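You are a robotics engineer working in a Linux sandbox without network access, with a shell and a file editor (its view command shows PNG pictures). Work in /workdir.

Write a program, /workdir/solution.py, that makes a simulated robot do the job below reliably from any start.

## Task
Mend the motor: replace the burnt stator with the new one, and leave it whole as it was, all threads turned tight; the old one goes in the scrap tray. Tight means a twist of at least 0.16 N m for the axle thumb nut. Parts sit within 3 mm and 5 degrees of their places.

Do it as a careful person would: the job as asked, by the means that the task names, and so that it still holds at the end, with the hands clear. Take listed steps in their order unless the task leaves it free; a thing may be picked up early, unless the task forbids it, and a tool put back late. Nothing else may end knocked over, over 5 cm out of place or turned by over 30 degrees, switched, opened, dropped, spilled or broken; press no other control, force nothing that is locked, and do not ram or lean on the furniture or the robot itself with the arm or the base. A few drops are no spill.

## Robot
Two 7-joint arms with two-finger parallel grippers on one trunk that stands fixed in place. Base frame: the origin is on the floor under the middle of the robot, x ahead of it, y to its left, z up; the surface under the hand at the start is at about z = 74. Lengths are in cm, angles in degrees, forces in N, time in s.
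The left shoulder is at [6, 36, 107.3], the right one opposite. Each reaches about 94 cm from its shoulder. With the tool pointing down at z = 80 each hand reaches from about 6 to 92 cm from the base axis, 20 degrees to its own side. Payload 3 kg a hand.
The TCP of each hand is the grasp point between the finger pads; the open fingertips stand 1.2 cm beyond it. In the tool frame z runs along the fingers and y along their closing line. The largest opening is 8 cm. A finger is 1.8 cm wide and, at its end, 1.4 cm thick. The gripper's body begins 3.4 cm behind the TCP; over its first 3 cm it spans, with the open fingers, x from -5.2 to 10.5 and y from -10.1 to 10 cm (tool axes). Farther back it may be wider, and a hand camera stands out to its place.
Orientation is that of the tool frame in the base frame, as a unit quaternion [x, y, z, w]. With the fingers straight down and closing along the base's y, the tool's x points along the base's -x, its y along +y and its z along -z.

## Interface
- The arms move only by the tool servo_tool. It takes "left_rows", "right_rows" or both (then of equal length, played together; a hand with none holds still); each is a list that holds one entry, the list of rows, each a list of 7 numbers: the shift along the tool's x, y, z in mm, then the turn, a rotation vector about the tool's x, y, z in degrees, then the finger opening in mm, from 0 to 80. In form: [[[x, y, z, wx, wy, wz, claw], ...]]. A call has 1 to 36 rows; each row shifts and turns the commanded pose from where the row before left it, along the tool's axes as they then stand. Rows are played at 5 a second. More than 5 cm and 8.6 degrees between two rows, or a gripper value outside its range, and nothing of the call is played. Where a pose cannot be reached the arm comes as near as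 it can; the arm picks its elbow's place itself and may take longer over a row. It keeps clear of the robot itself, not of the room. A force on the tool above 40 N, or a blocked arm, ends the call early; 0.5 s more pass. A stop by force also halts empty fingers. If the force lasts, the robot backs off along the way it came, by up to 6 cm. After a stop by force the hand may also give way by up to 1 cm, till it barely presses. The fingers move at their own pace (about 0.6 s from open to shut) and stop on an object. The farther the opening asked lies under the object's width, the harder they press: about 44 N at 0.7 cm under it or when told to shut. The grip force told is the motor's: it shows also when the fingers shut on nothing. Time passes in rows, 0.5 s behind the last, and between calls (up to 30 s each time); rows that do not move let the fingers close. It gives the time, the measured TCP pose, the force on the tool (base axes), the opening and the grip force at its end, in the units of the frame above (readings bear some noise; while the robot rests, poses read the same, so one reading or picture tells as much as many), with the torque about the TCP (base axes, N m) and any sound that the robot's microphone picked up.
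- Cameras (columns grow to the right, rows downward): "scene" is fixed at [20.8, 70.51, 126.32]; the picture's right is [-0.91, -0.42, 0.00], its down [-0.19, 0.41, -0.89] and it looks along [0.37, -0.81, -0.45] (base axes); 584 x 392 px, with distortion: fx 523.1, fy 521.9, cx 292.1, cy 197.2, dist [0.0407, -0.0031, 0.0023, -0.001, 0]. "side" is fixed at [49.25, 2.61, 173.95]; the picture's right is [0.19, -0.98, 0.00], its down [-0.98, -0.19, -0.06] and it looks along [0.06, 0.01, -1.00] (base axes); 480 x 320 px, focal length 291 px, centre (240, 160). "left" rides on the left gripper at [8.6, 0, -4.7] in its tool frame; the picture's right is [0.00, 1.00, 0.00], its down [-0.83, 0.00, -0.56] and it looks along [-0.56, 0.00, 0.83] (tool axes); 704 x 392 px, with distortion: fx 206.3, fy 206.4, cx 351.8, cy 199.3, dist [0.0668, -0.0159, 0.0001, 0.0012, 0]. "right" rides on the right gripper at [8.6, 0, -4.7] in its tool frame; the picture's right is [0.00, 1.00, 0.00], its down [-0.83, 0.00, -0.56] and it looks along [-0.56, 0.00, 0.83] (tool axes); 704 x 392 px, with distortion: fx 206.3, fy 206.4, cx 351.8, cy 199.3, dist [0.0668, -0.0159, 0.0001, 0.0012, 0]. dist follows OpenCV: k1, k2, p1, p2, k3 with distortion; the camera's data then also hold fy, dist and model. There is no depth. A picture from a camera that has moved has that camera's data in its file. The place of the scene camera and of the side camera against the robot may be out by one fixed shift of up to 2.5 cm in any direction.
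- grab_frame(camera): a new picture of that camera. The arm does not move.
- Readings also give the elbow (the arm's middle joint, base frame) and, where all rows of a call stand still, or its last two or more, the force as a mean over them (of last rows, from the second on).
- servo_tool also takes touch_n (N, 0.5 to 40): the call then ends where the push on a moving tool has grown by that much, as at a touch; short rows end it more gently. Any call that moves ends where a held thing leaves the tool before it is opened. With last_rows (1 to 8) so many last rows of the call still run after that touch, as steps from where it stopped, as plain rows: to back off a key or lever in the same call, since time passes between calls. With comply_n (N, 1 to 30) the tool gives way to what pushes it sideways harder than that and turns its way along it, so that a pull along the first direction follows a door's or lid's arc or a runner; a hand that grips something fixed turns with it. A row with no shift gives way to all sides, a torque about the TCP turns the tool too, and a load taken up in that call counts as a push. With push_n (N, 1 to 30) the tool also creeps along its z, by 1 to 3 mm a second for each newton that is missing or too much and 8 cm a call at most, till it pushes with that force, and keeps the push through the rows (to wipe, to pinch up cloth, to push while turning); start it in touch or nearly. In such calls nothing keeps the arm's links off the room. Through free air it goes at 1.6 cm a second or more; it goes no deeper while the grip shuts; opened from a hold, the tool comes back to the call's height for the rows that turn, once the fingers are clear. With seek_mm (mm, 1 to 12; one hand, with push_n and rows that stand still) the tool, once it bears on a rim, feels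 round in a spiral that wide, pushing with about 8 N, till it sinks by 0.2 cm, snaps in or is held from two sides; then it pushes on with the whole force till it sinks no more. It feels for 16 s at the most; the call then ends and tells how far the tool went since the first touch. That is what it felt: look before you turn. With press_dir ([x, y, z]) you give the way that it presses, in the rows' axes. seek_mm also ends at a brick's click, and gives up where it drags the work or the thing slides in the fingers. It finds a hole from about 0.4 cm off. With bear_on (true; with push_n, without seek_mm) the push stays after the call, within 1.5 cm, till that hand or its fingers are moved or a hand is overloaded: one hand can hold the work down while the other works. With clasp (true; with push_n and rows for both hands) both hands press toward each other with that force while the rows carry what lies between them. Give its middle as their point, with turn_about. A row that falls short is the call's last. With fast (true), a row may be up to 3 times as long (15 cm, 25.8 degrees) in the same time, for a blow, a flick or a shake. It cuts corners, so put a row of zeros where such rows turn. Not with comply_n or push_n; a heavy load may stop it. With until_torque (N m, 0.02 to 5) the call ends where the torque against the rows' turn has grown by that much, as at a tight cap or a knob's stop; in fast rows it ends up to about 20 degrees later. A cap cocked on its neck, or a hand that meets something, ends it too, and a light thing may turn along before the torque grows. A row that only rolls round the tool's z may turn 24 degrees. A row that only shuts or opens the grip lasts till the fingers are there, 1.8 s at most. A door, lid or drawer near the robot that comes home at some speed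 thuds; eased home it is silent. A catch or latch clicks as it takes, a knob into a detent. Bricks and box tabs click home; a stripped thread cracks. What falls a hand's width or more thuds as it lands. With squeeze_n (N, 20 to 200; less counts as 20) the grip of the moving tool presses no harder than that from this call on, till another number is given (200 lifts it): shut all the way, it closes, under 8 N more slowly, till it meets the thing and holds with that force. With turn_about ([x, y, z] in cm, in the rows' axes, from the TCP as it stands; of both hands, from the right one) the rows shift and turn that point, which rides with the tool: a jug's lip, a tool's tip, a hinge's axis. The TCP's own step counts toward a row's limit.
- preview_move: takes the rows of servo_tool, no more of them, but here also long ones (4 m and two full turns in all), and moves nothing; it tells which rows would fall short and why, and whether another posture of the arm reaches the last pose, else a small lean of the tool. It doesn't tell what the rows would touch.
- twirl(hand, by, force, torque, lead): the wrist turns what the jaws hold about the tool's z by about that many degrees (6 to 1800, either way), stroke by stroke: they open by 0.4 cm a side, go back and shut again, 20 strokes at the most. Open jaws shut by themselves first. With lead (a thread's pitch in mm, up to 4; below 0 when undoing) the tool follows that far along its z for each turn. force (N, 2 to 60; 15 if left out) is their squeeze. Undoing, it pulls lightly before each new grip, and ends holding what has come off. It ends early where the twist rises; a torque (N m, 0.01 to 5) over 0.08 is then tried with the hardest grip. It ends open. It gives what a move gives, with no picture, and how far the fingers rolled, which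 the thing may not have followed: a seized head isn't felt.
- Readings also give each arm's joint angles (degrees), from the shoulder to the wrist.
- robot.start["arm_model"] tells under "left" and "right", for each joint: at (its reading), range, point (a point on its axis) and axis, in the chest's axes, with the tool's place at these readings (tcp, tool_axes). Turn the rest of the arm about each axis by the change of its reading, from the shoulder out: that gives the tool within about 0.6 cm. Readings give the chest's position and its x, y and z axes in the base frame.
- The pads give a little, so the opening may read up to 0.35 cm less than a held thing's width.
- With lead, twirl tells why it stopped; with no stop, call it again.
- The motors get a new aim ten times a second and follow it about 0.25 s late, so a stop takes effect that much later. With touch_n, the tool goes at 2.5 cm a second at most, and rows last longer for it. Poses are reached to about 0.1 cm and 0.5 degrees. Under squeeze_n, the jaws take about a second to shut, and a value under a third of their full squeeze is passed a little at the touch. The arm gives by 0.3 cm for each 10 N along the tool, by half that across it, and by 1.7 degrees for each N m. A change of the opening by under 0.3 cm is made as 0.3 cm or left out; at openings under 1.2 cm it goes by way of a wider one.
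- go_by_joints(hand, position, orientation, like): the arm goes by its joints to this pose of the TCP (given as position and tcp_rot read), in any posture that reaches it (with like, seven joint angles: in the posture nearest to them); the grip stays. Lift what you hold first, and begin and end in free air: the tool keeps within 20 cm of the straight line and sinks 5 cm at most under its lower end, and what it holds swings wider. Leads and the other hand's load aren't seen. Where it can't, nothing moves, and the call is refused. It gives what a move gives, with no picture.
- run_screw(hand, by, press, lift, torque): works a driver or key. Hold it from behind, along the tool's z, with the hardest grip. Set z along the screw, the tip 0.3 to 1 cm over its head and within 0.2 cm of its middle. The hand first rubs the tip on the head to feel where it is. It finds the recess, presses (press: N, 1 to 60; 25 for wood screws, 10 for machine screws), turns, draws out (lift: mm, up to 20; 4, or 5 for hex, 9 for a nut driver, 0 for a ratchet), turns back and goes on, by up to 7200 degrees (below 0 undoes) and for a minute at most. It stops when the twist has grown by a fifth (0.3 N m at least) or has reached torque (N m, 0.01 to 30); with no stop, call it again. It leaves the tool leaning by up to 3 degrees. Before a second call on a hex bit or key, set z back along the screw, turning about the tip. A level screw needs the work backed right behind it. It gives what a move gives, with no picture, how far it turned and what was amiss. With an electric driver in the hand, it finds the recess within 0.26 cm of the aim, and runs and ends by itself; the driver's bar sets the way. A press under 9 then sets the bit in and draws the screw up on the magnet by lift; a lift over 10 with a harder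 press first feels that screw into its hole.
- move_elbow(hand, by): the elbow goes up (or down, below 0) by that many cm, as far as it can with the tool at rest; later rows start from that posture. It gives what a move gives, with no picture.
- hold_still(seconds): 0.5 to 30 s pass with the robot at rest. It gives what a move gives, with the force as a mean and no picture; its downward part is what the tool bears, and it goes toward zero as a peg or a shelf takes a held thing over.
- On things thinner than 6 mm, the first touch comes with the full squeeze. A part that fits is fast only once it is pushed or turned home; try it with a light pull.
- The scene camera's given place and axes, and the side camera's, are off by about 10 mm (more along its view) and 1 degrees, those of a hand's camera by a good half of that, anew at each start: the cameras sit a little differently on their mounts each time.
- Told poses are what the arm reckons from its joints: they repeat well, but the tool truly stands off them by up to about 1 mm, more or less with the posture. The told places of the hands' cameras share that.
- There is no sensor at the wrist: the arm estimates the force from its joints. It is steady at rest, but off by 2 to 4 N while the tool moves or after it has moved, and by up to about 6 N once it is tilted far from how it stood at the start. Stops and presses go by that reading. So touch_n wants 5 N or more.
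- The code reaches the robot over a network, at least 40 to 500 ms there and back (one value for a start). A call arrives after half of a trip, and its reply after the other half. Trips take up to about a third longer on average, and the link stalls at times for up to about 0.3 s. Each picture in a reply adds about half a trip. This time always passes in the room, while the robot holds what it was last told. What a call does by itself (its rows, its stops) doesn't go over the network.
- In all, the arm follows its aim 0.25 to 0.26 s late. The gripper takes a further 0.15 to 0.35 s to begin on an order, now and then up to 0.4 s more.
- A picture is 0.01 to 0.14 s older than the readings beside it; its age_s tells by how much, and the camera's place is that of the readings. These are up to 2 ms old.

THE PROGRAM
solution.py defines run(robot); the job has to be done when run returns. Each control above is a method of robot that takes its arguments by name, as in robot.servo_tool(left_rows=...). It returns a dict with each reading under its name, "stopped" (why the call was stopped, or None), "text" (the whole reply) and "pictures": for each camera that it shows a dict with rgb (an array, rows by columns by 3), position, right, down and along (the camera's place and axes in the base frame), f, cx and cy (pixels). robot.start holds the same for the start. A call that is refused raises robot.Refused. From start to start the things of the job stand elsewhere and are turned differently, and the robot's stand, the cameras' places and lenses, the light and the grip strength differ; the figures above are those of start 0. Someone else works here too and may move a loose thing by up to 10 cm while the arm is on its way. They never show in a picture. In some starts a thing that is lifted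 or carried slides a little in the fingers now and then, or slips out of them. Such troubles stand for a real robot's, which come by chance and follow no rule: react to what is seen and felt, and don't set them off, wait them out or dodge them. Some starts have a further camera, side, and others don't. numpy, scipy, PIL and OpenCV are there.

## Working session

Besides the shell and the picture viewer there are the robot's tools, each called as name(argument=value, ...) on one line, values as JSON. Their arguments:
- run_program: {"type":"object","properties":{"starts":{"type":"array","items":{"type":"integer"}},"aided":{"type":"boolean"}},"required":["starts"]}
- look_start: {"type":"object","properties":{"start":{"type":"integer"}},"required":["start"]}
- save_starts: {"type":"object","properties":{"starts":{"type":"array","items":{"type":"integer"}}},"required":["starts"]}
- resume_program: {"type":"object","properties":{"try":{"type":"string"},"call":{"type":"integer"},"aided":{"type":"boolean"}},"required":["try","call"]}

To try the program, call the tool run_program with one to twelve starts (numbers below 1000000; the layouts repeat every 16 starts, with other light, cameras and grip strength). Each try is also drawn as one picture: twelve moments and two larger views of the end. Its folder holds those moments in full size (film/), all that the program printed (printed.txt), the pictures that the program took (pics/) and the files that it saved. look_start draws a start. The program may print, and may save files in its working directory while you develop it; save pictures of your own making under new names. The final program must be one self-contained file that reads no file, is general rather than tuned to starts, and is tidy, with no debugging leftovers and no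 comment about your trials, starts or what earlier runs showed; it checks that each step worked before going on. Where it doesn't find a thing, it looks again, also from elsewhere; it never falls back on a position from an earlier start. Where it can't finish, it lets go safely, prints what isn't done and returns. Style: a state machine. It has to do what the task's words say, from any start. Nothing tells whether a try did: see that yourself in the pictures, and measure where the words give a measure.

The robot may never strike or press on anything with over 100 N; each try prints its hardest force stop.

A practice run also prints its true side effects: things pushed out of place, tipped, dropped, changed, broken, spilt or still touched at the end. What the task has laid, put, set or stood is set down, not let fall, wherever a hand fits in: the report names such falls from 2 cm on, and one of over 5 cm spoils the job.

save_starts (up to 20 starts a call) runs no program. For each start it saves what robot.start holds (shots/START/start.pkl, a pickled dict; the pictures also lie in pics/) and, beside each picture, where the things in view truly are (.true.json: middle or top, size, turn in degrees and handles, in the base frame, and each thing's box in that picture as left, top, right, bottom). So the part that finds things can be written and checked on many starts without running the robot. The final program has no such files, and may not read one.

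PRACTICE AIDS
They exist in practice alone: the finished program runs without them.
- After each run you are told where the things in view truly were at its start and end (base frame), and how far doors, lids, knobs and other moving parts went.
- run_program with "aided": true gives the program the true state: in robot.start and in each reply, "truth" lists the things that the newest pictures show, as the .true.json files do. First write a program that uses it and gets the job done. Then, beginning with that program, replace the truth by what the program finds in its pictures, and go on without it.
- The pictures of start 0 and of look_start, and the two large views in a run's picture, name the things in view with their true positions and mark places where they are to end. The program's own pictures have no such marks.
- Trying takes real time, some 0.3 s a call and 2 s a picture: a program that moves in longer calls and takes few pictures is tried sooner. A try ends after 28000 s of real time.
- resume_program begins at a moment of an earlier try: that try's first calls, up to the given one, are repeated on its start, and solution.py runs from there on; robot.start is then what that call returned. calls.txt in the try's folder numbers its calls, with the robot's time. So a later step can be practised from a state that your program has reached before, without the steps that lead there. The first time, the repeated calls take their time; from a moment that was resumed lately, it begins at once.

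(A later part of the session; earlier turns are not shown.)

View /workdir/tmp/a.png

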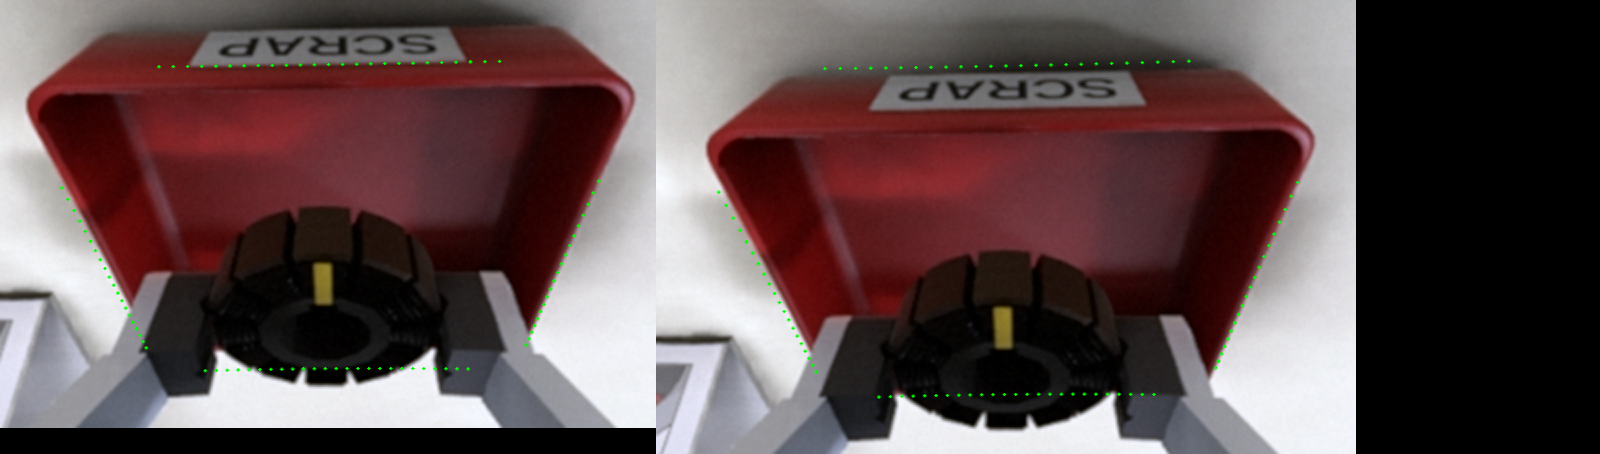

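```bash
cd /workdir && ls && wc -l src/* && cat build.sh && cat src/a_base.py src/b_models.py
```

```text
__pycache__
build.sh
dev
main.py
pics
runs
shots
solution.py
src
start0
tmp
  109 src/a_base.py
  180 src/b_models.py
  238 src/c_vision.py
  223 src/d_arm.py
  198 src/e_scene.py
  659 src/f_job.py
 1607 total
#!/bin/bash
cd /workdir; python3 - "$1" <<'P'
import glob,sys
s='\n\n'.join(open(f).read().strip('\n')+'\n' for f in sorted(glob.glob('src/[a-f]_*.py')))
open('main.py','w').write(s)
open('solution.py','w').write(s+(open('dev/suffix.py').read() if sys.argv[1]=='dev' else ''))
P
python3 -m py_compile solution.py && python3 -m pyflakes main.py 2>/dev/null; wc -l main.py
"""Mend the motor: take it apart, scrap the burnt stator, rebuild it round the new one.

Lengths are in cm and angles in degrees, in the robot's base frame. A hand's pose is
(x, y, z, yaw, lean): the TCP, its turn about the vertical, its lean about the closing line.
"""
from contextlib import suppress
from dataclasses import dataclass
from functools import cached_property, lru_cache
from itertools import islice, product

import cv2
import numpy as np
from scipy.spatial.transform import Rotation


class Trouble(Exception):
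    """A step did not work out and has to be tried again."""


class OutOfReach(Trouble):
    """The arm fell short of a pose."""


# ---------------------------------------------------------------- geometry

class Frame:
    """A place and an orientation."""

    def __init__(self, origin, axes):
        self.origin = np.array(origin, float)
        self.axes = np.array(axes, float)

    @classmethod
    def at(cls, x, y, z, yaw=0.0, pitch=0.0):
        return cls((x, y, z), Rotation.from_euler("ZY", (yaw, pitch), degrees=True).as_matrix())

    def __matmul__(self, inner):
        return Frame(self.outward(inner.origin), self.axes @ inner.axes)

    def inverse(self):
        return Frame(self.inward(np.zeros(3)), self.axes.T)

    def outward(self, points):
        return np.asarray(points) @ self.axes.T + self.origin

    def inward(self, points):
        return (np.asarray(points) - self.origin) @ self.axes

    @property
    def yaw(self):
        return np.degrees(np.arctan2(self.axes[1, 0], self.axes[0, 0]))

    @property
    def tilt(self):
        return np.degrees(np.arccos(np.clip(self.axes[2, 2], -1, 1)))


def turned(rotation_vector):
    return Rotation.from_rotvec(rotation_vector, degrees=True).as_matrix()


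def wrap(angle, period=360.0):
    return (angle + period / 2) % period - period / 2


def apart(a, b):
    """Distance between two points, seen from above."""
    return np.hypot(a[0] - b[0], a[1] - b[1])


def ramp(value, low, high):
    return np.clip((value - low) / (high - low), 0, 1)


def arc(radius, height, count, start=0.0, end=360.0):
    """Points on a level arc, and their tangents."""
    angle = np.radians(start + (end - start) * (np.arange(count) + 0.5) / count)
    cos, sin, zero = np.cos(angle), np.sin(angle), np.zeros(count)
    return np.c_[radius * cos, radius * sin, zero + height], np.c_[-sin, cos, zero]


def ring(radius, height, count=16):
    return arc(radius, height, count)[0]


def sides(corners, spacing, trim=0.0):
    """For each side of an anticlockwise polygon: points on it, its direction, its outward normal."""
    corners = np.array(corners, float)
    for a, b in zip(corners, np.roll(corners, -1, axis=0)):
        length = np.linalg.norm(b - a)
        along = (b - a) / length
        count = max(2, round((length - 2 * trim) / spacing))
        steps = trim + (length - 2 * trim) * (np.arange(count) + 0.5) / count
        yield a + steps[:, None] * along, along, np.array([along[1], -along[0]])


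def rectangle(half_x, half_y, x=0.0, y=0.0):
    return [(x + half_x, y - half_y), (x + half_x, y + half_y), (x - half_x, y + half_y), (x - half_x, y - half_y)]


def border(corners, offset, spacing):
    """Points that run round a polygon, so far outside it."""
    return np.vstack([points + offset * out for points, _, out in sides(corners, spacing, max(0.0, -offset))])


def raised(points, height):
    return np.c_[points, np.full(len(points), height)]


# ---------------------------------------------------------------- what the things look like
# Marks are (colour, weight, points): where a thing shows a colour or, weighted below 0, must not.
# Edges carry the way that the colour changes across them, from inside to outside.

BRIGHTER, DARKER = (0.4, 0.5, 0.1), (-0.4, -0.5, -0.1)
REDDER, LESS_RED = (1.0, -0.5, -0.5), (-1.0, 0.5, 0.5)
LESS_YELLOW, ANY = (-0.6, -0.4, 1.0), (0.0, 0.0, 0.0)

TABLE_ABOUT = 74.0
PLATE = (4.47, 9.47, 0.7)
CLAMP, CLAMP_PLACES = (1.76, 0.66, 3.78), (6.64, -4.43)
AXLE_TOP = 8.9
PITCH = 0.125
TRAY, TRAY_WALL, TRAY_FLOOR = (5.5, 6.5, 3.0), 0.7, 0.4
LEAFLET_HALF, LEAFLET_LENGTH, LEAFLET_SLOPE = 21.0, 30.0, 61.5
LEAFLET_PRINTS = (
    ((5.85, 3.05), (19.85, 3.05), (19.85, 9.65), (5.85, 9.65)),
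    ((-9.4, 6.7), (0.9, 2.55), (4.35, 5.55), (-6.0, 8.8)),
    ((-19.6, 20.15), (-12.75, 17.65), (-10.6, 19.4), (-17.5, 21.55)),
    ((3.2, 19.0), (7.3, 19.0), (7.3, 21.9), (3.2, 21.9)),
)


@dataclass(eq=False)
class Part:
    """A round part of the motor. Its frame lies in the middle of its underside."""
    name: str
    radius: float
    height: float
    wall: tuple             # heights between which it has its full radius
    width: float            # across the flats
    flats: tuple            # angle of the first flat, and from one to the next
    seat: float             # height over the table when fitted
    entry: float            # height over the seat at which its bore has to be in line
    tint: str               # the colour that gives it away
    least_tint: float       # how much of that colour, and
    least_share: float      # how much of its outline a picture has to show
    marks: tuple
    circles: tuple          # (radius, height, which stretch shows, colour change)
    underside: tuple = ()   # its circles when upside down, if they differ
    play: float = 0.0       # how far over its seat it may stick
    period: float = 15.0    # turn after which it looks the same
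    home: float = 0.0       # its turn against the stand when fitted
    push: float = 0.0       # force that snaps it home, in N
    frame: Frame = None     # where it lies; None while it is in a hand or missing

    @property
    def flip(self):
        return Frame.at(0, 0, self.height, 0, 180)

    @property
    def blot(self):
        """Marks that fit roughly, however it lies."""
        return ((self.tint, 1.0, np.vstack([ring(0.45 * self.radius, 0, 8), ring(0.75 * self.radius, 0)])),
                (self.tint, -1.0, ring(1.3 * self.radius + 0.3, 0)))

    def outline(self, eye):
        """The edges that show from an eye: over the part, under it or beside it."""
        rise = (eye[2] - self.height / 2) / np.linalg.norm(eye)
        if rise > 0.25:
            return [circle_edge(*circle, eye) for circle in self.circles]
        if rise < -0.25:
            flip = self.flip
            edges = [circle_edge(*circle, flip.inward(eye)) for circle in self.underside or self.circles]
            return [(flip.outward(points), tangents @ flip.axes.T, change) for points, tangents, change in edges]
        return wall_edges(0.97 * self.radius, *self.wall, eye)

    def skin(self):
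        return np.vstack([ring(self.radius * share, height, count)
                          for share, count in ((0.1, 2), (0.55, 12), (1.0, 24)) for height in (0, self.height)])

    def flat_yaws(self):
        """The yaws at which a hand's fingers meet two flats."""
        first, step = self.flats
        return (self.frame.yaw + first) % step + np.arange(-270, 270, step)


def make_parts():
    stator = dict(radius=2.38, height=1.4, wall=(0.1, 1.3), width=4.6, flats=(0, 30), seat=4.8, entry=1.2, play=1.3)
    burnt = Part(
        "burnt stator", **stator,
        tint="black", least_tint=0.55, least_share=0.4,
        marks=(("black", 1.0, ring(1.75, 1.35)), ("black", -0.5, ring(3.3, 0.7)), ("red", -0.5, ring(1.75, 1.4)),
               ("teal", -0.7, ring(1.13, 1.36))),
        circles=((2.35, 0.05, "near", BRIGHTER), (2.28, 1.25, "far", BRIGHTER)))
    new = Part(
        "new stator", **stator, period=360, home=180,
        tint="copper", least_tint=0.2, least_share=0.58,
        marks=(("teal", 0.5, ring(1.13, 1.36)), ("copper", 0.5, ring(1.75, 1.33))),
        circles=((0.923, 1.364, "all", BRIGHTER), (1.344, 1.35, "all", REDDER),
                 (2.19, 1.21, "near", LESS_RED), (2.173, 1.318, "far", LESS_RED)))
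    bell = Part(
        "bell", radius=2.9, height=2.3, wall=(0.0, 2.0), width=5.6, flats=(15, 30), seat=4.7, entry=3.05, play=3.0,
        period=60, home=30, push=25,
        tint="red", least_tint=0.2, least_share=0.47,
        marks=(("red", 0.7, ring(2.5, 2.0)), ("red", 0.3, ring(0.8, 2.3)), ("red", -0.8, ring(3.8, 1.4))),
        circles=((2.806, 1.44, "near", LESS_RED), (2.698, 2.009, "far", LESS_RED), (2.317, 2.035, "near", REDDER),
                 (1.125, 2.284, "near", DARKER), (0.361, 2.275, "all", REDDER)),
        underside=((2.8, 2.3, "all", ANY), (2.35, 2.3, "all", ANY), (2.75, 0.3, "near", ANY)))
    collar = Part(
        "collar", radius=0.9, height=0.9, wall=(0.0, 0.87), width=1.62, flats=(22.5, 45), seat=7.0, entry=2.0,
        tint="brass", least_tint=0.55, least_share=0.62,
        marks=(("brass", 0.7, ring(0.66, 0.9)), ("shine", 0.5, ring(0.66, 0.9)), ("brass", 0.3, ring(0.66, 0.2)),
               ("brass", -0.7, ring(1.8, 0.45)), ("teal", -1.0, ring(1.3, 0.9))),
        circles=((0.399, 0.871, "all", BRIGHTER), (0.872, 0.848, "far", LESS_YELLOW),
                 (0.858, -0.014, "near", LESS_YELLOW)))
    nut = Part(
        "thumb nut", radius=1.4, height=1.3, wall=(0.3, 1.28), width=2.52, flats=(22.5, 45), seat=7.9, entry=1.0,
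        play=1.0,
        tint="steel", least_tint=0.45, least_share=0.65,
        marks=(("steel", 0.6, ring(0.9, 1.3)), ("black", 0.4, ring(0.2, 1.3, 6)), ("black", -0.5, ring(0.9, 1.3)),
               ("steel", -0.3, ring(2.4, 0.65))),
        circles=((0.402, 1.274, "all", BRIGHTER), (1.358, 1.271, "all", ANY), (1.381, 0.289, "near", ANY)),
        underside=((0.402, 1.3, "all", BRIGHTER), (0.78, 1.3, "all", ANY), (1.37, 1.0, "all", ANY),
                   (1.37, 0.02, "near", ANY)))
    return burnt, new, bell, collar, nut


def circle_edge(radius, height, stretch, change, eye):
    bearing = np.degrees(np.arctan2(eye[1], eye[0]))
    half = np.degrees(np.arccos(min(1.0, radius / max(np.hypot(eye[0], eye[1]), 1e-6))))
    start, end = {"all": (0, 360), "near": (-0.85 * half, 0.85 * half), "far": (half, 360 - half)}[stretch]
    count = max(2, round((end - start) / 360 * (16 + 20 * radius)))
    return *arc(radius, height, count, bearing + start, bearing + end), change


def wall_edges(radius, low, high, eye):
    """The outline of a drum that is seen from the side."""
    bearing = np.degrees(np.arctan2(eye[1], eye[0]))
    half = np.degrees(np.arccos(min(1.0, radius / np.hypot(eye[0], eye[1]))))
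    flanks = np.vstack([arc(radius, height, 2, bearing - 2 * half, bearing + 2 * half)[0]
                        for height in np.arange(low + 0.1, high, 0.1)])
    return [(flanks, np.tile([0, 0, 1.0], (len(flanks), 1)), ANY),
            *(circle_edge(radius, height, "near", ANY, eye) for height in (low, high))]


def box_edges(corners, low, high, change, eye, trim):
    """The outline of a block: the foot of the sides that face the eye, the top of the others."""
    return [(raised(points, low if (eye[:2] - points[0]) @ out > 0 else high),
             np.tile([*along, 0], (len(points), 1)), change)
            for points, along, out in sides(corners, 0.4, trim)]


def plate_outline(eye):
    return box_edges(rectangle(*PLATE[:2]), 0, PLATE[2], BRIGHTER, eye, 0.5)


def stand_outline(eye):
    return plate_outline(eye) + [edge for y in CLAMP_PLACES for edge in box_edges(
        rectangle(*CLAMP[:2], y=y), CLAMP[2], CLAMP[2], DARKER, eye, 0.15)]


def motor_outline(eye):
    circles = ((2.8, 6.1, "near", LESS_RED), (2.8, 6.57, "far", LESS_RED),
               (1.36, 9.2, "all", ANY), (0.42, 9.2, "all", BRIGHTER))
    return stand_outline(eye) + [circle_edge(*circle, eye) for circle in circles]


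def tray_outline(eye):
    return box_edges(rectangle(*TRAY[:2]), 0, TRAY[2], LESS_RED, eye, 1.5)


def on_leaflet(points):
    """From places on the leaflet (to the right, up the slope) to its frame, which lies at its foot."""
    right, up = np.asarray(points, float).T
    slope = np.radians(LEAFLET_SLOPE)
    return np.c_[up * np.cos(slope), -right, up * np.sin(slope)]


PLATE_MARKS = (("blue", 1.0, raised(border(rectangle(*PLATE[:2]), -0.7, 1.5), PLATE[2])),
               ("blue", -1.0, raised(border(rectangle(*PLATE[:2]), 1.0, 1.5), 0.0)))
MOTOR_MARKS = (*((colour, 0.85 * weight, points) for colour, weight, points in PLATE_MARKS),
               ("red", 0.15, ring(2.55, 6.5)))
TRAY_MARKS = (("red", 0.6, raised(border(rectangle(*TRAY[:2]), -0.6, 1.5), TRAY[2])),
              ("red", 0.4, raised(border(rectangle(*TRAY[:2]), -0.6, 1.5), 0.0)),
              ("red", -0.8, raised(border(rectangle(*TRAY[:2]), 1.3, 1.5), TRAY[2] / 2)))
LEAFLET_MARKS = tuple(("ink", weight, on_leaflet(np.vstack([border(p, offset, 1.5) for p in LEAFLET_PRINTS])))
                      for weight, offset in ((1.0, -0.6), (-1.0, 0.8)))
```

```bash
cd /workdir && cat src/c_vision.py
```

```text
# ---------------------------------------------------------------- vision

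MOUNT_SPREAD = (0.7, 0.7, 0.7, 0.6, 0.6, 0.6)
FIXED = (0, 0, 0, 0, 0, 0)
NEARLY_FIXED = (0.3, 0.3, 0, 0, 0, 0.5)
SLIDING = (1, 1, 0, 0, 0, 0)
SLIDING_TURNING = (1, 1, 0, 0, 0, 5)
FLOATING = (1, 1, 0.5, 0, 0, 0)
TUMBLING = (1, 1, 1, 20, 20, 20)
ON_AXLE = (0.03, 0.03, 0.5, 0, 0, 0)
CLOSING_IN = (7, 4, 2.5, 1.5)               # how far round an outline its edges are sought, in pixels
ATTITUDES = [(yaw, tilt) for tilt, step in ((0, 360), (30, 60), (60, 45), (90, 45), (120, 45), (150, 60), (180, 360))
             for yaw in range(0, 360, step)]


class View:
    """A picture of a hand's camera. The mount holds how that camera sits off its told place."""

    def __init__(self, picture, mount, fingers):
        rgb = picture["rgb"].astype(np.float32)
        patch = rgb[20:235:4, 120:584:4].reshape(-1, 3)
        patch = patch[patch.max(axis=1) <= max(245, np.percentile(patch.max(axis=1), 20))]
        level = patch.sum(axis=1)
        self.image = rgb / np.median(patch[level >= np.median(level)], axis=0)
        self.blurred = {1.0: self.image}
        self.glare = rgb.max(axis=2) > 248
        u, _, v = np.linalg.svd(np.array([picture["right"], picture["down"], picture["along"]], float).T)
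        self.told = Frame(picture["position"], u @ v)
        self.focal = np.array([picture["f"], picture.get("fy", picture["f"])])
        self.centre = np.array([picture["cx"], picture["cy"]]) - 0.5
        self.distortion = np.array(picture.get("dist", np.zeros(5)), float)
        self.mount = mount
        self.fingers = fingers

    @property
    def camera(self):
        return self.told @ Frame(self.mount[:3], turned(self.mount[3:]))

    def project(self, points):
        """Pixels of points; those outside the field of view land far off the picture."""
        local = self.camera.inward(points)
        x, y = (local[..., k] / np.maximum(local[..., 2], 1e-3) for k in (0, 1))
        r2 = np.minimum(x * x + y * y, 4.0)
        k1, k2, p1, p2, k3 = self.distortion
        gain = 1 + r2 * (k1 + r2 * (k2 + r2 * k3))
        bent = np.stack([x * gain + 2 * p1 * x * y + p2 * (r2 + 2 * x * x),
                         y * gain + 2 * p2 * x * y + p1 * (r2 + 2 * y * y)], axis=-1)
        return np.clip(bent * self.focal + self.centre, -5000, 5000)

    @cached_property
    def colours(self):
        """How much each pixel shows each colour (0 to 1), with the table top taken as white."""
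        r, g, b = cv2.split(cv2.GaussianBlur(self.image, (0, 0), 0.6) + 0.04)
        red, blue, light = np.log(r / g), np.log(b / g), (r + g + b) / 3 - 0.04
        cold = blue - red
        shine = ramp(light, 1.12, 1.2) * (cv2.morphologyEx(light, cv2.MORPH_TOPHAT, np.ones((41, 41), np.uint8)) > 0.15)
        return {
            "blue": ramp(cold, 0.18, 0.3) * ramp(blue, 0.08, 0.16),
            "red": ramp(red, 0.2, 0.4) * ramp(blue, -0.35, -0.15),
            "teal": ramp(red, -0.08, -0.2) * ramp(blue, 0.18, 0.08),
            "copper": ramp(red, 0.25, 0.45) * ramp(blue, -0.1, -0.3),
            "yellow": ramp(red, 0.42, 0.3) * ramp(blue, -0.15, -0.33),
            "brass": ramp(blue, -0.1, -0.28) * ramp(red + blue, 0.05, -0.1),
            "steel": np.maximum(ramp(cold, 0.05, 0.12) * ramp(cold, 0.38, 0.28) * ramp(light, 0.15, 0.3), shine),
            "shine": shine,
            "black": ramp(light, 0.28, 0.14),
            "ink": ramp(light, 0.48, 0.3),
            "table": np.maximum(ramp(np.hypot(red, blue), 0.11, 0.07) * ramp(light, 0.25, 0.4), self.glare),
            "light": light,
        }

    def clear_of(self, bodies):
        """Which pixels show neither the fingers nor one of these convex bodies."""
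        clear = np.ones(self.glare.shape, np.float32)
        for points in (*self.fingers, *bodies):
            points = points[self.camera.inward(points)[:, 2] > 1]
            if len(points) > 2:
                cv2.fillConvexPoly(clear, cv2.convexHull(self.project(points).astype(np.int32)), 0)
        return clear

    def sample(self, colour, points):
        return pick(self.colours[colour], np.atleast_2d(self.project(points)))

    def find_edges(self, points, tangents, changes, radius):
        """The strongest edge across each point of an outline: its pixel, its normal, its weight."""
        pixels = self.project(points)
        along = self.project(points + 0.01 * tangents) - pixels
        along /= np.maximum(np.linalg.norm(along, axis=1, keepdims=True), 1e-9)
        normals = np.c_[-along[:, 1], along[:, 0]]
        scale = max(1.0, radius / 5)
        if scale not in self.blurred:
            self.blurred[scale] = cv2.GaussianBlur(self.image, (0, 0), 0.7 * scale)
        image = self.blurred[scale]
        steps = np.arange(-radius / scale - 1, radius / scale + 1.01, 0.25) * scale
        line = pixels[:, None] + steps[:, None] * normals[:, None]
        profile = sum(pick(image, line + k * along[:, None], cv2.INTER_CUBIC) for k in (-1, 0, 1)) / 3
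        slope, steps = profile[:, 6:] - profile[:, :-6], steps[3:-3]
        strength = np.where(changes.any(axis=1)[:, None], (slope * changes[:, None]).sum(axis=2),
                            np.linalg.norm(slope, axis=2) / np.sqrt(3))
        best = np.clip((strength * (1 - 0.3 * (steps / radius) ** 2)).argmax(axis=1), 1, len(steps) - 2)
        before, peak, after = (strength[np.arange(len(best)), best + k] for k in (-1, 0, 1))
        summit = np.clip((before - after) / np.minimum(before - 2 * peak + after, -1e-9), -4, 4) / 8
        offset = steps[best] + summit * scale
        inside = ((pixels > 4) & (pixels < np.array(self.glare.shape[::-1]) - 5)).all(axis=1)
        weight = ramp(peak, 0.015, 0.1) * (np.abs(offset) < radius) * inside
        return pixels + offset[:, None] * normals, normals, weight, inside


def pick(image, pixels, method=cv2.INTER_LINEAR):
    pixels = pixels.astype(np.float32)
    grid = pixels.reshape(len(pixels), -1, 2)
    values = cv2.remap(image.astype(np.float32, copy=False), grid, None, method)
    return values.reshape(pixels.shape[:-1] + image.shape[2:])


def match(views, marks, frame):
    return np.mean([sum(weight * view.sample(colour, frame.outward(points)).mean()
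                        for colour, weight, points in marks) for view in views])


def search(views, marks, middle, reach, step, yaws=(0.0,), hidden=(), count=1):
    """The places on a level grid round `middle` where the marks match best: (score, frame)."""
    cells = round(reach / step)
    rim = int(max(np.hypot(*points[:, :2].T).max() for _, _, points in marks) / step) + 2
    axis = np.arange(-cells - rim, cells + rim + 1) * step
    grid = np.stack(np.meshgrid(axis, axis, [0.0], indexing="ij"), axis=-1)[:, :, 0] + middle
    masks = [view.clear_of(hidden) for view in views]
    rise = step if step > 0.4 else 0.05

    @lru_cache(None)
    def pixels(level):
        return [view.project(grid + (0, 0, level * rise)) for view in views]

    @lru_cache(None)
    def layer(colour, level):
        seen = sum(pick(mask, at) for mask, at in zip(masks, pixels(level)))
        shown = sum(pick(view.colours[colour] * mask, at) for view, mask, at in zip(views, masks, pixels(level)))
        return shown / np.maximum(seen, (len(views) + 1) / 2)

    size = 2 * cells + 1
    best, best_yaw = np.full((size, size), -1.0), np.zeros((size, size))
    for yaw in yaws:
        score = np.zeros((size, size), np.float32)
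        for colour, weight, points in marks:
            for i, j, level in np.round(Frame.at(0, 0, 0, yaw).outward(points) / (step, step, rise)).astype(int):
                score += weight / len(points) * layer(colour, level)[rim + i:rim + i + size, rim + j:rim + j + size]
        best_yaw[score > best] = yaw
        best = np.maximum(best, score)
    found = []
    for _ in range(count):
        i, j = np.unravel_index(best.argmax(), best.shape)
        found.append((best[i, j], Frame.at(*grid[rim + i, rim + j], best_yaw[i, j])))
        cv2.circle(best, (int(j), int(i)), max(2, rim // 2), -1.0, -1)
    return found


def fit(views, outline, frame, spread, radii, mount_spread=FIXED):
    """Move a frame, and the mount that the views share, till the outline lies on the pictures' edges.

    The spreads tell how far each may be out, in shift and turn. Gives the frame and the share of
    the outline that has found its edge.
    """
    spreads = np.array([*spread, *mount_spread], float)
    free, mount = spreads > 0, views[0].mount
    moved = np.zeros(6)

    def misses(view, points, pixels, normals):
        return ((view.project(points) - pixels) * normals).sum(axis=1)

    for radius in radii:
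        found = []
        for view in views:
            edges = outline(frame.inward(view.camera.origin))
            local, tangents = (np.vstack([edge[k] for edge in edges]) for k in (0, 1))
            changes = np.vstack([np.tile(edge[2], (len(edge[0]), 1)) for edge in edges])
            found.append((view, local, *view.find_edges(
                frame.outward(local), tangents @ frame.axes.T, changes, radius)))
        for _ in range(3 if free.any() else 0):
            stiffness = np.diag((0.25 * radius / spreads[free]) ** 2)
            pull = stiffness @ np.r_[moved, mount][free]
            for view, local, pixels, normals, weight, _ in found:
                points, camera = frame.outward(local), view.camera
                miss = misses(view, points, pixels, normals)
                slope = np.stack([misses(view, points + 1e-3 * e, pixels, normals) - miss for e in np.eye(3)], 1) * 1e3
                rows = np.c_[slope, np.radians(np.cross(points - frame.origin, slope)), -slope @ camera.axes,
                             -np.radians(np.cross(points - camera.origin, slope)) @ camera.axes][:, free]
                weight = weight / (1 + (miss / (0.2 * radius)) ** 2)
                stiffness = stiffness + rows.T @ (rows * weight[:, None])
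                pull = pull + rows.T @ (weight * miss)
            change = np.zeros(12)
            change[free] = -np.linalg.solve(stiffness, pull)
            frame = Frame(frame.origin + change[:3], turned(change[3:6]) @ frame.axes)
            moved += change[:6]
            mount += change[6:]
    hits = sum(((np.abs(misses(view, frame.outward(local), pixels, normals)) < 0.9) & (weight > 0.1)).sum()
               for view, local, pixels, normals, weight, _ in found)
    return frame, hits / max(20, sum(inside.sum() for *_, inside in found))


def round_profile(view, colour, frame, radii, height):
    """A colour, degree by degree round a frame's axis."""
    return np.mean([view.sample(colour, frame.outward(arc(r, height, 360, -0.5, 359.5)[0])) for r in radii], axis=0)


def phase(profile, count):
    """The angle of the first of `count` evenly spaced peaks."""
    return np.degrees(np.angle(profile @ np.exp(1j * count * np.radians(np.arange(360))))) / count


def with_turn(view, part, frame):
    """The frame turned onto the bell's spokes, or onto the stator's marked tooth; None without a mark."""
    turn = 0.0
    if part.period == 60:
        turn = phase(round_profile(view, "red", frame, (1.5, 1.7, 1.9, 2.1), 1.9), 6)
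    elif part.period == 360:
        radii = (1.4, 1.55, 1.7, 1.85, 2.0)
        yellow = round_profile(view, "yellow", frame, radii, 1.42)
        yellow = np.mean([np.roll(yellow, k) for k in range(-3, 4)], axis=0)
        if yellow.max() < 0.35:
            return None
        mark = yellow.argmax()
        tooth = phase(-np.minimum(round_profile(view, "light", frame, radii, 1.3), 0.5), 12) + 15
        turn = mark + wrap(tooth - mark, 30)
    return frame @ Frame.at(0, 0, 0, turn)


def fit_tumbled(views, part, place):
    """The frame of a part that lies at a place in any attitude, and the share of its outline that fits."""
    starts = [Frame.at(*place, *attitude) @ Frame.at(0, 0, -depth * part.height)
              for attitude, depth in product(ATTITUDES, (0.4, 0.9))]
    radii = (25, 16, 9, 5, 3) if part.radius > 2 else (6, 5, 3)
    rough = [fit(views, part.outline, start, TUMBLING, radii) for start in starts]
    frame, share = max((fit(views, part.outline, frame, TUMBLING, (3, 2, 1.5))
                        for frame, _ in sorted(rough, key=lambda result: -result[1])[:10]), key=lambda result: result[1])
    if not part.underside:
        up, down = sorted((frame, frame @ part.flip), key=lambda frame: frame.tilt)
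        frame = with_turn(max(views, key=lambda view: up.inward(view.camera.origin)[2]), part, up) or down
    return frame, share
```

```bash
cd /workdir && cat src/d_arm.py src/e_scene.py
```

```text
# ---------------------------------------------------------------- the arms

DOWN = Frame((0, 0, 0), np.diag([-1.0, 1.0, -1.0]))
UP = np.array([0, 0, 1.0, 0, 0])
FINGERTIP = 1.27
GRIP = 1.4                                  # height of the TCP over the underside of a small part
LEAN_RANGE = (-28, 48)                      # between these the hand keeps off the table
WRIST_BACK, WRIST_SIDE, ARM_LENGTH = 20.7, 8.8, 71.9
REST, KEEP_OFF = (31.0, 0.0, 0.5), 27.0     # where a hand waits, from its shoulder; how far the other one stays
# Boxes in the tool frame, as (x, y, z) spans; a finger's y counts from the face of its pad.
FINGER = (((-0.9, 0.9), (0.0, 1.45), (-0.9, FINGERTIP)), ((-0.9, 0.9), (0.3, 2.0), (-1.6, -0.9)),
          ((-0.9, 0.9), (0.8, 2.7), (-3.4, -1.6)))
HAND = (((-2.0, 2.0), (-9.7, 9.7), (-5.8, -3.35)), ((-3.0, 3.0), (-10.2, 10.2), (-10.0, -5.8)),
        ((-5.2, -2.5), (-1.9, 1.9), (-9.0, -4.4)), ((8.2, 10.3), (-1.6, 1.6), (-5.8, -4.8)),
        ((6.8, 11.2), (-1.6, 1.6), (-9.0, -5.8)), ((-4.4, 4.4), (-10.0, 10.0), (-15.0, -11.0)),
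        ((-5.0, 5.0), (-5.0, 5.0), (-25.0, -21.0)))


def tool_frame(pose):
    return Frame.at(*pose) @ DOWN


def tip_depth(lean):
    """How far the fingers reach below the TCP."""
    return FINGERTIP * np.cos(np.radians(lean)) + 0.9 * np.sin(np.radians(abs(lean)))


def release_lean(held):
    """The lean at which a hand lays its part down, and the tilt that the part then has.

    A part that is too far over to be righted in one go is stood on its rim first.
    """
    up = held.axes[:, 2]
    upright = np.degrees(np.arctan2(up[0], -up[2]))
    lean = np.clip(upright, *LEAN_RANGE)
    if abs(upright - lean) > 40:
        lean = np.clip(upright - 90 * np.sign(upright), *LEAN_RANGE)
    return lean, upright - lean


def placing(part, held, place, yaw):
    """The pose of a hand that rests its part on a place."""
    lean, _ = release_lean(held)
    load = (tool_frame((0, 0, 0, yaw, lean)) @ held).outward(part.skin())
    depth = max(-load[:, 2].min(), tip_depth(lean))
    return np.array([*(place[:2] - load[:, :2].mean(axis=0)), place[2] + depth, yaw, lean])


def skin(boxes):
    """Points all over the faces of boxes."""
    points = []
    for spans in boxes:
        axes = [np.linspace(low, high, int(np.ceil((high - low) / 0.8)) + 1) for low, high in spans]
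        grid = np.stack(np.meshgrid(*axes, indexing="ij"), axis=-1).reshape(-1, 3)
        points.append(grid[(np.isclose(grid, grid.min(axis=0)) | np.isclose(grid, grid.max(axis=0))).any(axis=1)])
    return np.vstack(points)


FINGER_SKIN, HAND_SKIN = skin(FINGER), skin(HAND)


def finger_skins(opening):
    return [(FINGER_SKIN + (0, opening / 2, 0)) * (1, side, 1) for side in (1, -1)]


class Arm:
    """One arm with its hand and camera. It keeps track of the pose that the rows have commanded."""

    def __init__(self, robot, side):
        self.robot, self.side = robot, side
        self.outwards = 1 if side == "left" else -1
        self.reading = robot.start
        model = robot.start["arm_model"][side]
        self.shoulder = np.add(robot.start["chest position"], model["point"][1])
        self.rest = np.array([*(self.shoulder + REST), 0, 0])
        self.roll_range = model["range"][6]
        self.roll_sense = np.sign(model["axis"][6][2])
        self.aim = self.tool
        self.pose = np.array([*self.aim.origin, (self.aim @ DOWN).yaw, 0.0])
        self.roll_zero = self.read("joint angles")[6] - self.roll_sense * (self.pose[3] - self.bearing(self.pose))
        self.opening = min(self.gap, 8.0)
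        self.mount = np.zeros(6)
        self.bias = None        # how far this arm reckons the stand off its known place; None till calibrated
        self.held = None        # the frame of the part in the hand, in the tool frame

    def read(self, name):
        return self.reading[f"{self.side}_{name}"]

    @property
    def tool(self):
        return Frame(self.read("position"), Rotation.from_quat(self.read("tcp_rot")).as_matrix())

    @property
    def gap(self):
        return self.read("finger_gap")

    def bearing(self, place):
        return np.degrees(np.arctan2(place[1] - self.shoulder[1], place[0] - self.shoulder[0]))

    def roll_at(self, pose):
        return self.roll_zero + self.roll_sense * (pose[3] - self.bearing(pose))

    def stretch(self, pose):
        """How far the wrist is from the shoulder at a pose."""
        tool = tool_frame(pose)
        along = tool.axes[:, 2]
        out = tool.origin - WRIST_BACK * along - self.shoulder
        across = out - (out @ along) * along
        return np.linalg.norm(out - WRIST_SIDE * across / np.linalg.norm(across))

    def reaches(self, pose, margin=1.0):
        low, high = self.roll_range
        return (25 < self.stretch(pose) < ARM_LENGTH - margin and low + 12 < self.roll_at(pose) < high - 12
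                and apart(pose, self.rest[:2] * (1, -1)) > KEEP_OFF)

    def within_reach(self, pose):
        """The pose, drawn in toward the shoulder as far as needed."""
        pose = np.array(pose, float)
        while self.stretch(pose) > ARM_LENGTH - 0.3:
            pose[:2] += 0.005 * (self.shoulder[:2] - pose[:2])
        return pose

    def look(self):
        picture = self.robot.grab_frame(camera=self.side)["pictures"][self.side]
        return View(picture, self.mount, [self.tool.outward(points) for points in finger_skins(self.gap)])

    def rows_through(self, poses):
        rows = []
        for pose in poses:
            step = self.aim.inverse() @ tool_frame(pose)
            shift = np.round(step.origin * 10, 1)
            turn = np.round(Rotation.from_matrix(step.axes).as_rotvec(degrees=True), 1)
            if abs(turn[2]) > 8.2:
                turn[:2] = 0
            self.aim = self.aim @ Frame(shift / 10, turned(turn))
            self.pose = np.array(pose, float)
            rows.append([*shift.tolist(), *turn.tolist(), 10.0 * self.opening])
        return rows

    def rows_to(self, pose, step=3.5):
        change = np.asarray(pose, float) - self.pose
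        count = int(max(np.linalg.norm(change[:3]) / step, np.linalg.norm(change[3:]) / 7.5) + 0.999) or 1
        return self.rows_through([self.pose + change * k / count for k in range(1, count + 1)])

    def rows_round(self, pivot, turn, rise=0.0):
        """Rows that roll the upright hand about a vertical line."""
        count = int(np.ceil(abs(turn) / 22.5)) or 1
        start, arm = self.pose, self.pose[:2] - pivot[:2]
        return self.rows_through([
            (*(pivot[:2] + turned((0, 0, turn * share))[:2, :2] @ arm), start[2] + rise * share,
             start[3] + turn * share, 0.0) for share in np.arange(1, count + 1) / count])

    def rows_grip(self, opening):
        self.opening = float(np.clip(opening, 0, 8))
        return self.rows_rest(1)

    def rows_rest(self, count):
        return [[0.0] * 6 + [10.0 * self.opening]] * count

    def send(self, rows, bearing=False, **options):
        """Play rows; False if they were stopped. `bearing`: the hand ends in touch with something fixed."""
        for first in range(0, len(rows), 36):
            try:
                self.reading = self.robot.servo_tool(**{f"{self.side}_rows": [rows[first:first + 36]]}, **options)
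            except self.robot.Refused:
                self.take_reading_as_aim()
                raise
            if self.reading["stopped"]:
                self.take_reading_as_aim()
                if "left the tool" in self.reading["stopped"]:
                    raise Trouble("it slipped from the fingers")
                return False
        if not bearing:
            error = self.aim.inverse() @ self.tool
            if np.linalg.norm(error.origin) > 0.6:
                self.take_reading_as_aim()
                raise OutOfReach("the arm fell short of its pose")
            self.aim = self.aim @ Frame(error.origin / 2, turned(Rotation.from_matrix(error.axes).as_rotvec(True) / 2))
        return True

    def take_reading_as_aim(self):
        self.aim = self.tool
        yaw, lean, _ = Rotation.from_matrix((self.aim @ DOWN).axes).as_euler("ZYX", degrees=True)
        about = self.bearing(self.aim.origin) + self.roll_sense * (self.read("joint angles")[6] - self.roll_zero)
        self.pose = np.array([*self.aim.origin, about + wrap(yaw - about), lean])

    def move(self, pose, step=3.5):
        if not self.send(self.rows_to(pose, step) + self.rows_rest(1)):
            raise Trouble("the hand met something on its way")

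    def settle(self, pose):
        """Go to a pose as exactly as the arm can."""
        for _ in range(4):
            self.move(pose, 1.0)
            if apart(self.tool.origin, pose) < 0.035:
                return

    def feel(self, pose, force, step=0.4, bearing=False):
        """Go slowly to a pose; False if the hand is held up twice on the way."""
        return any(self.send(self.rows_to(pose, step), bearing, touch_n=force) for _ in range(2))

    def grip(self, opening, bearing=False):
        self.send(self.rows_grip(opening), bearing)

    def seek(self):
        """Feel round for the way down. A stop by touch ends it, since that leaves the hand barely pressing."""
        if self.send(self.rows_rest(8), bearing=True, push_n=8, seek_mm=4):
            self.take_reading_as_aim()
            self.send(self.rows_to(self.pose - UP, 0.1), bearing=True, touch_n=5)

    def press(self, force):
        """Push down slowly till the force has grown by so much, and ease off."""
        if self.send(self.rows_to(self.pose - 1.4 * UP, 0.1), bearing=True, touch_n=force):
            self.send(self.rows_to(self.pose + (self.tool.origin[2] - self.pose[2]) * UP), bearing=True)

    def tuck_elbow(self):
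        """Raise an elbow that has drifted sideways, where walls may be."""
        elbow = np.array(self.read("elbow"))
        if apart(elbow, self.shoulder) * abs(np.sin(np.radians(self.bearing(elbow) - self.bearing(self.pose)))) > 14:
            self.reading = self.robot.move_elbow(hand=self.side, by=10)
            self.take_reading_as_aim()


# ---------------------------------------------------------------- the bench

class Solid:
    """A block, given by its middle and half sizes; with `rounding`, its upright edges are rounded."""

    def __init__(self, frame, middle, half, rounding=0.0):
        self.frame = frame @ Frame.at(*middle)
        self.half, self.rounding = np.array(half, float), rounding
        self.top = self.frame.origin[2] + np.abs(self.frame.axes[2]) @ self.half

    @classmethod
    def cylinder(cls, frame, radius, low, high):
        return cls(frame, (0, 0, (low + high) / 2), (radius, radius, (high - low) / 2), radius)

    def distance(self, points):
        over = np.abs(self.frame.inward(points)) - self.half
        flat = over[:, :2] + self.rounding
        side = np.hypot(*np.maximum(flat, 0).T) + np.minimum(flat.max(axis=1), 0) - self.rounding
        return np.hypot(np.maximum(side, 0), np.maximum(over[:, 2], 0)) + np.minimum(np.maximum(side, over[:, 2]), 0)


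class Bench:
    """Where the things on the table are, and how much room they leave."""

    def __init__(self):
        self.stand = self.tray = self.leaflet = None
        self.parts = make_parts()
        self.overviews = []
        self.clutter = []       # solids that were felt but not seen

    @property
    def table(self):
        return self.stand.origin[2]

    def on_axle(self, height, yaw=0.0):
        return Frame.at(*self.stand.origin[:2], self.table + height, yaw)

    def is_on_axle(self, part):
        return part.frame is not None and part.frame.tilt < 0.1 and apart(part.frame.origin, self.stand.origin) < 0.5

    def is_askew(self, part):
        """Whether a part neither sits on the axle nor lies flat."""
        place = part.frame.origin
        return not self.is_on_axle(part) and (part.frame.tilt > 0.1 or abs(place[2] - self.floor(place)) > 0.1)

    def stack(self):
        """The parts on the axle, from the bottom up."""
        return sorted(filter(self.is_on_axle, self.parts), key=lambda part: part.frame.origin[2] + part.height)

    def is_seated(self, part):
        turn = wrap(part.frame.yaw - self.stand.yaw - part.home) if part.period == 360 else 0.0
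        return self.is_on_axle(part) and abs(part.frame.origin[2] - self.table - part.seat) < 0.2 and abs(turn) < 4

    def in_tray(self, place, margin=0.0):
        return (np.abs(self.tray.inward(place)[:2]) < np.array(TRAY[:2]) - margin).all()

    def floor(self, place):
        """The height of the level surface under a place."""
        if (np.abs(self.stand.inward(place)[:2]) < PLATE[:2]).all():
            return self.table + PLATE[2]
        return self.table + (TRAY_FLOOR if self.in_tray(place) else 0.0)

    def hidden(self):
        """The leaflet, whose pictures must not be taken for parts."""
        if self.leaflet is None:
            return []
        face = list(product(np.linspace(-LEAFLET_HALF, LEAFLET_HALF, 22), np.linspace(0.8, LEAFLET_LENGTH, 16)))
        return [self.leaflet.outward(on_leaflet(face))]

    def backdrop(self):
        """The leaflet's board: the only thing that stands as high as a hand at the axle."""
        if self.leaflet is None:
            return []
        board = self.leaflet @ Frame.at(0, 0, 0, 0, 90 - LEAFLET_SLOPE)
        return [Solid(board, (6, 0, LEAFLET_LENGTH / 2), (6.2, LEAFLET_HALF + 0.3, LEAFLET_LENGTH / 2))]

    def solids(self, but=None):
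        stand, (x, y, z), wall = self.stand, TRAY, TRAY_WALL / 2
        solids = [Solid(stand, (0, 0, PLATE[2] / 2), (*PLATE[:2], PLATE[2] / 2)),
                  Solid(stand, (0, 1.6, 2.0), (1.3, 7.8, 2.0)),
                  *(Solid(stand, (0, place, CLAMP[2] / 2), (*CLAMP[:2], CLAMP[2] / 2)) for place in CLAMP_PLACES),
                  Solid.cylinder(stand, 2.5, 3.6, 4.8), Solid.cylinder(stand, 0.9, 4.8, 6.0),
                  Solid.cylinder(stand, 0.45, 6.0, AXLE_TOP)]
        for side in (1, -1):
            solids += [Solid(self.tray, (side * (x - wall), 0, z / 2), (wall, y, z / 2)),
                       Solid(self.tray, (0, side * (y - wall), z / 2), (x, wall, z / 2))]
        solids += [Solid.cylinder(part.frame, part.radius, 0, part.height)
                   for part in self.parts if part is not but and part.frame is not None]
        return solids + self.backdrop() + self.clutter

    def room(self, solids, pose, opening, load=None):
        """How far the hand keeps from the solids, up to 3 cm.

        On its way (with a load, which may be empty) all count; else not those that lie under the fingers.
        """
        tool = tool_frame(pose)
        body = tool.outward(HAND_SKIN)
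        ends = tool.outward(np.vstack(finger_skins(opening) + ([] if load is None else [load])))
        points, lowest = np.vstack([body, ends]), ends[:, 2].min()
        room = min(3.0, body[:, 2].min() - self.table)
        for solid in solids:
            near = body if load is None and solid.top < lowest - 0.05 else points
            near = near[near[:, 2] < solid.top + room]
            if len(near):
                room = min(room, solid.distance(near).min())
        return room

    def roomiest(self, options, solids):
        """The cheapest of (cost, pose, opening, ...) once a lack of room is priced in; None if all are too tight."""
        best, lowest = None, np.inf
        for option in sorted(options, key=lambda option: option[0]):
            cost, pose, opening = option[:3]
            if cost >= lowest:
                break
            for rise in (0, 1.5, 3, 4.5, 6.5, 9):
                room = self.room(solids, pose + rise * UP, opening)
                cost = max(cost, option[0] + 3 / min(room, 1.2) - 2.5) if room > 0.12 else np.inf
                if cost >= lowest:
                    break
            else:
                best, lowest = option[1:], cost
        return best

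    def is_bare_table(self, places, radius):
        """For each place, whether the overviews show nothing but table top round it."""
        points = places[:, None] + np.vstack([ring(radius, 0), ring(radius / 2, 0, 8)])
        shown = [pick(view.colours["table"] * view.clear_of(self.hidden()), view.project(points))
                 for view in self.overviews]
        return (np.max(shown, axis=0) > 0.5).mean(axis=1) > 0.9

    def can_lie(self, part, frame):
        """Whether a part can lie so: on the axle, or not inside anything else."""
        points = frame.outward(part.skin())
        middle = points.mean(axis=0, keepdims=True)
        if apart(middle[0], self.stand.origin) < 0.8 and middle[0, 2] > self.table + part.seat:
            return True
        return all(solid.distance(points).min() > -0.85 and solid.distance(middle)[0] > 0
                   for solid in self.solids(but=part))

    def confirm(self, part, views, guess, spread):
        """Lay a part's outline on the pictures near a guess: (how sure, its frame), or (0, None)."""
        frame, share = fit(views, part.outline, guess, spread, CLOSING_IN)
        colour = match(views, part.marks, frame)
        likely = (share > part.least_share or spread is FIXED) and colour > 0.42 and self.can_lie(part, frame)
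        frame = with_turn(views[0], part, frame) if likely else None
        return (0.0, None) if frame is None else (share + colour, frame)

    def spot(self, part, views, middle, reach):
        """The frame of a part that lies flat, or sits on the axle, within reach of a place; else None."""
        yaw = self.stand.yaw + part.home if part.frame is None else part.frame.yaw
        guesses = []
        for floor in self.table + np.array([0.0, TRAY_FLOOR, PLATE[2]]):
            for score, frame in search(views, part.marks, np.array([*middle[:2], floor]), reach, 0.2, (yaw,),
                                       self.hidden(), 3):
                if score > 0.35 and abs(self.floor(frame.origin) - floor) < 0.05:
                    guesses.append((frame, SLIDING))
        if apart(middle, self.stand.origin) < reach:
            frames = [self.on_axle(part.seat + rise, yaw) for rise in np.arange(0, part.play + 0.05, 0.1)]
            best = max(frames, key=lambda frame: match(views, part.marks, frame))
            guesses.append((best, ON_AXLE if part.play else FIXED))
        results = [self.confirm(part, views, *guess) for guess in guesses]
        return max(results, key=lambda result: result[0], default=(0.0, None))[1]

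    def suspects(self, part, views, middle, reach):
        """Places at any height where the views agree on a patch of the part's colour: (score, place), best first."""
        solids, found = self.solids(but=part), []
        for height in np.arange(0.5, AXLE_TOP + 1, 0.4):
            level = np.array([*middle[:2], self.table + height])
            for score, frame in search(views, part.blot, level, reach, 0.3, hidden=self.hidden(), count=2):
                gap = min(height, *(solid.distance(frame.origin[None])[0] for solid in solids))
                rests = part.height / 4 < gap < part.radius + 0.5 or apart(frame.origin, self.stand.origin) < 0.6
                if rests and score > 0.2:
                    found.append((score, frame.origin))
        return sorted(found, key=lambda suspect: apart(suspect[1], middle) / 150 - suspect[0])

    def identify(self, part, views, place):
        """From close views of a place, the frame of the part, however it lies there; None if it is not there."""
        square = self.spot(part, views, place, 2)
        patches = [middle for tint, middle in self.suspects(part, views, place, 1.5)
                   if tint > part.least_tint and abs(middle[2] - place[2]) < 2]
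        if not patches:
            return square
        frame, share = fit_tumbled(views, part, patches[0])
        if share < max(part.least_share, 0.45) or not self.can_lie(part, frame):
            return square
        agrees = square is not None and frame.tilt < 10 and abs(frame.origin[2] - square.origin[2]) < 0.35
        return square if agrees else frame

    def spot_tray(self, views, middle, reach):
        """Look for the tray near a place, and keep its frame if it is there."""
        (score, guess), = search(views, TRAY_MARKS, np.array([*middle[:2], self.table]), reach, 0.5,
                                 range(-90, 90, 5), self.hidden())
        frame, share = fit(views, tray_outline, guess, SLIDING_TURNING, (10, 6, 3))
        if score > 0.4:
            self.tray = frame if share > 0.3 else guess
        return score > 0.4
```

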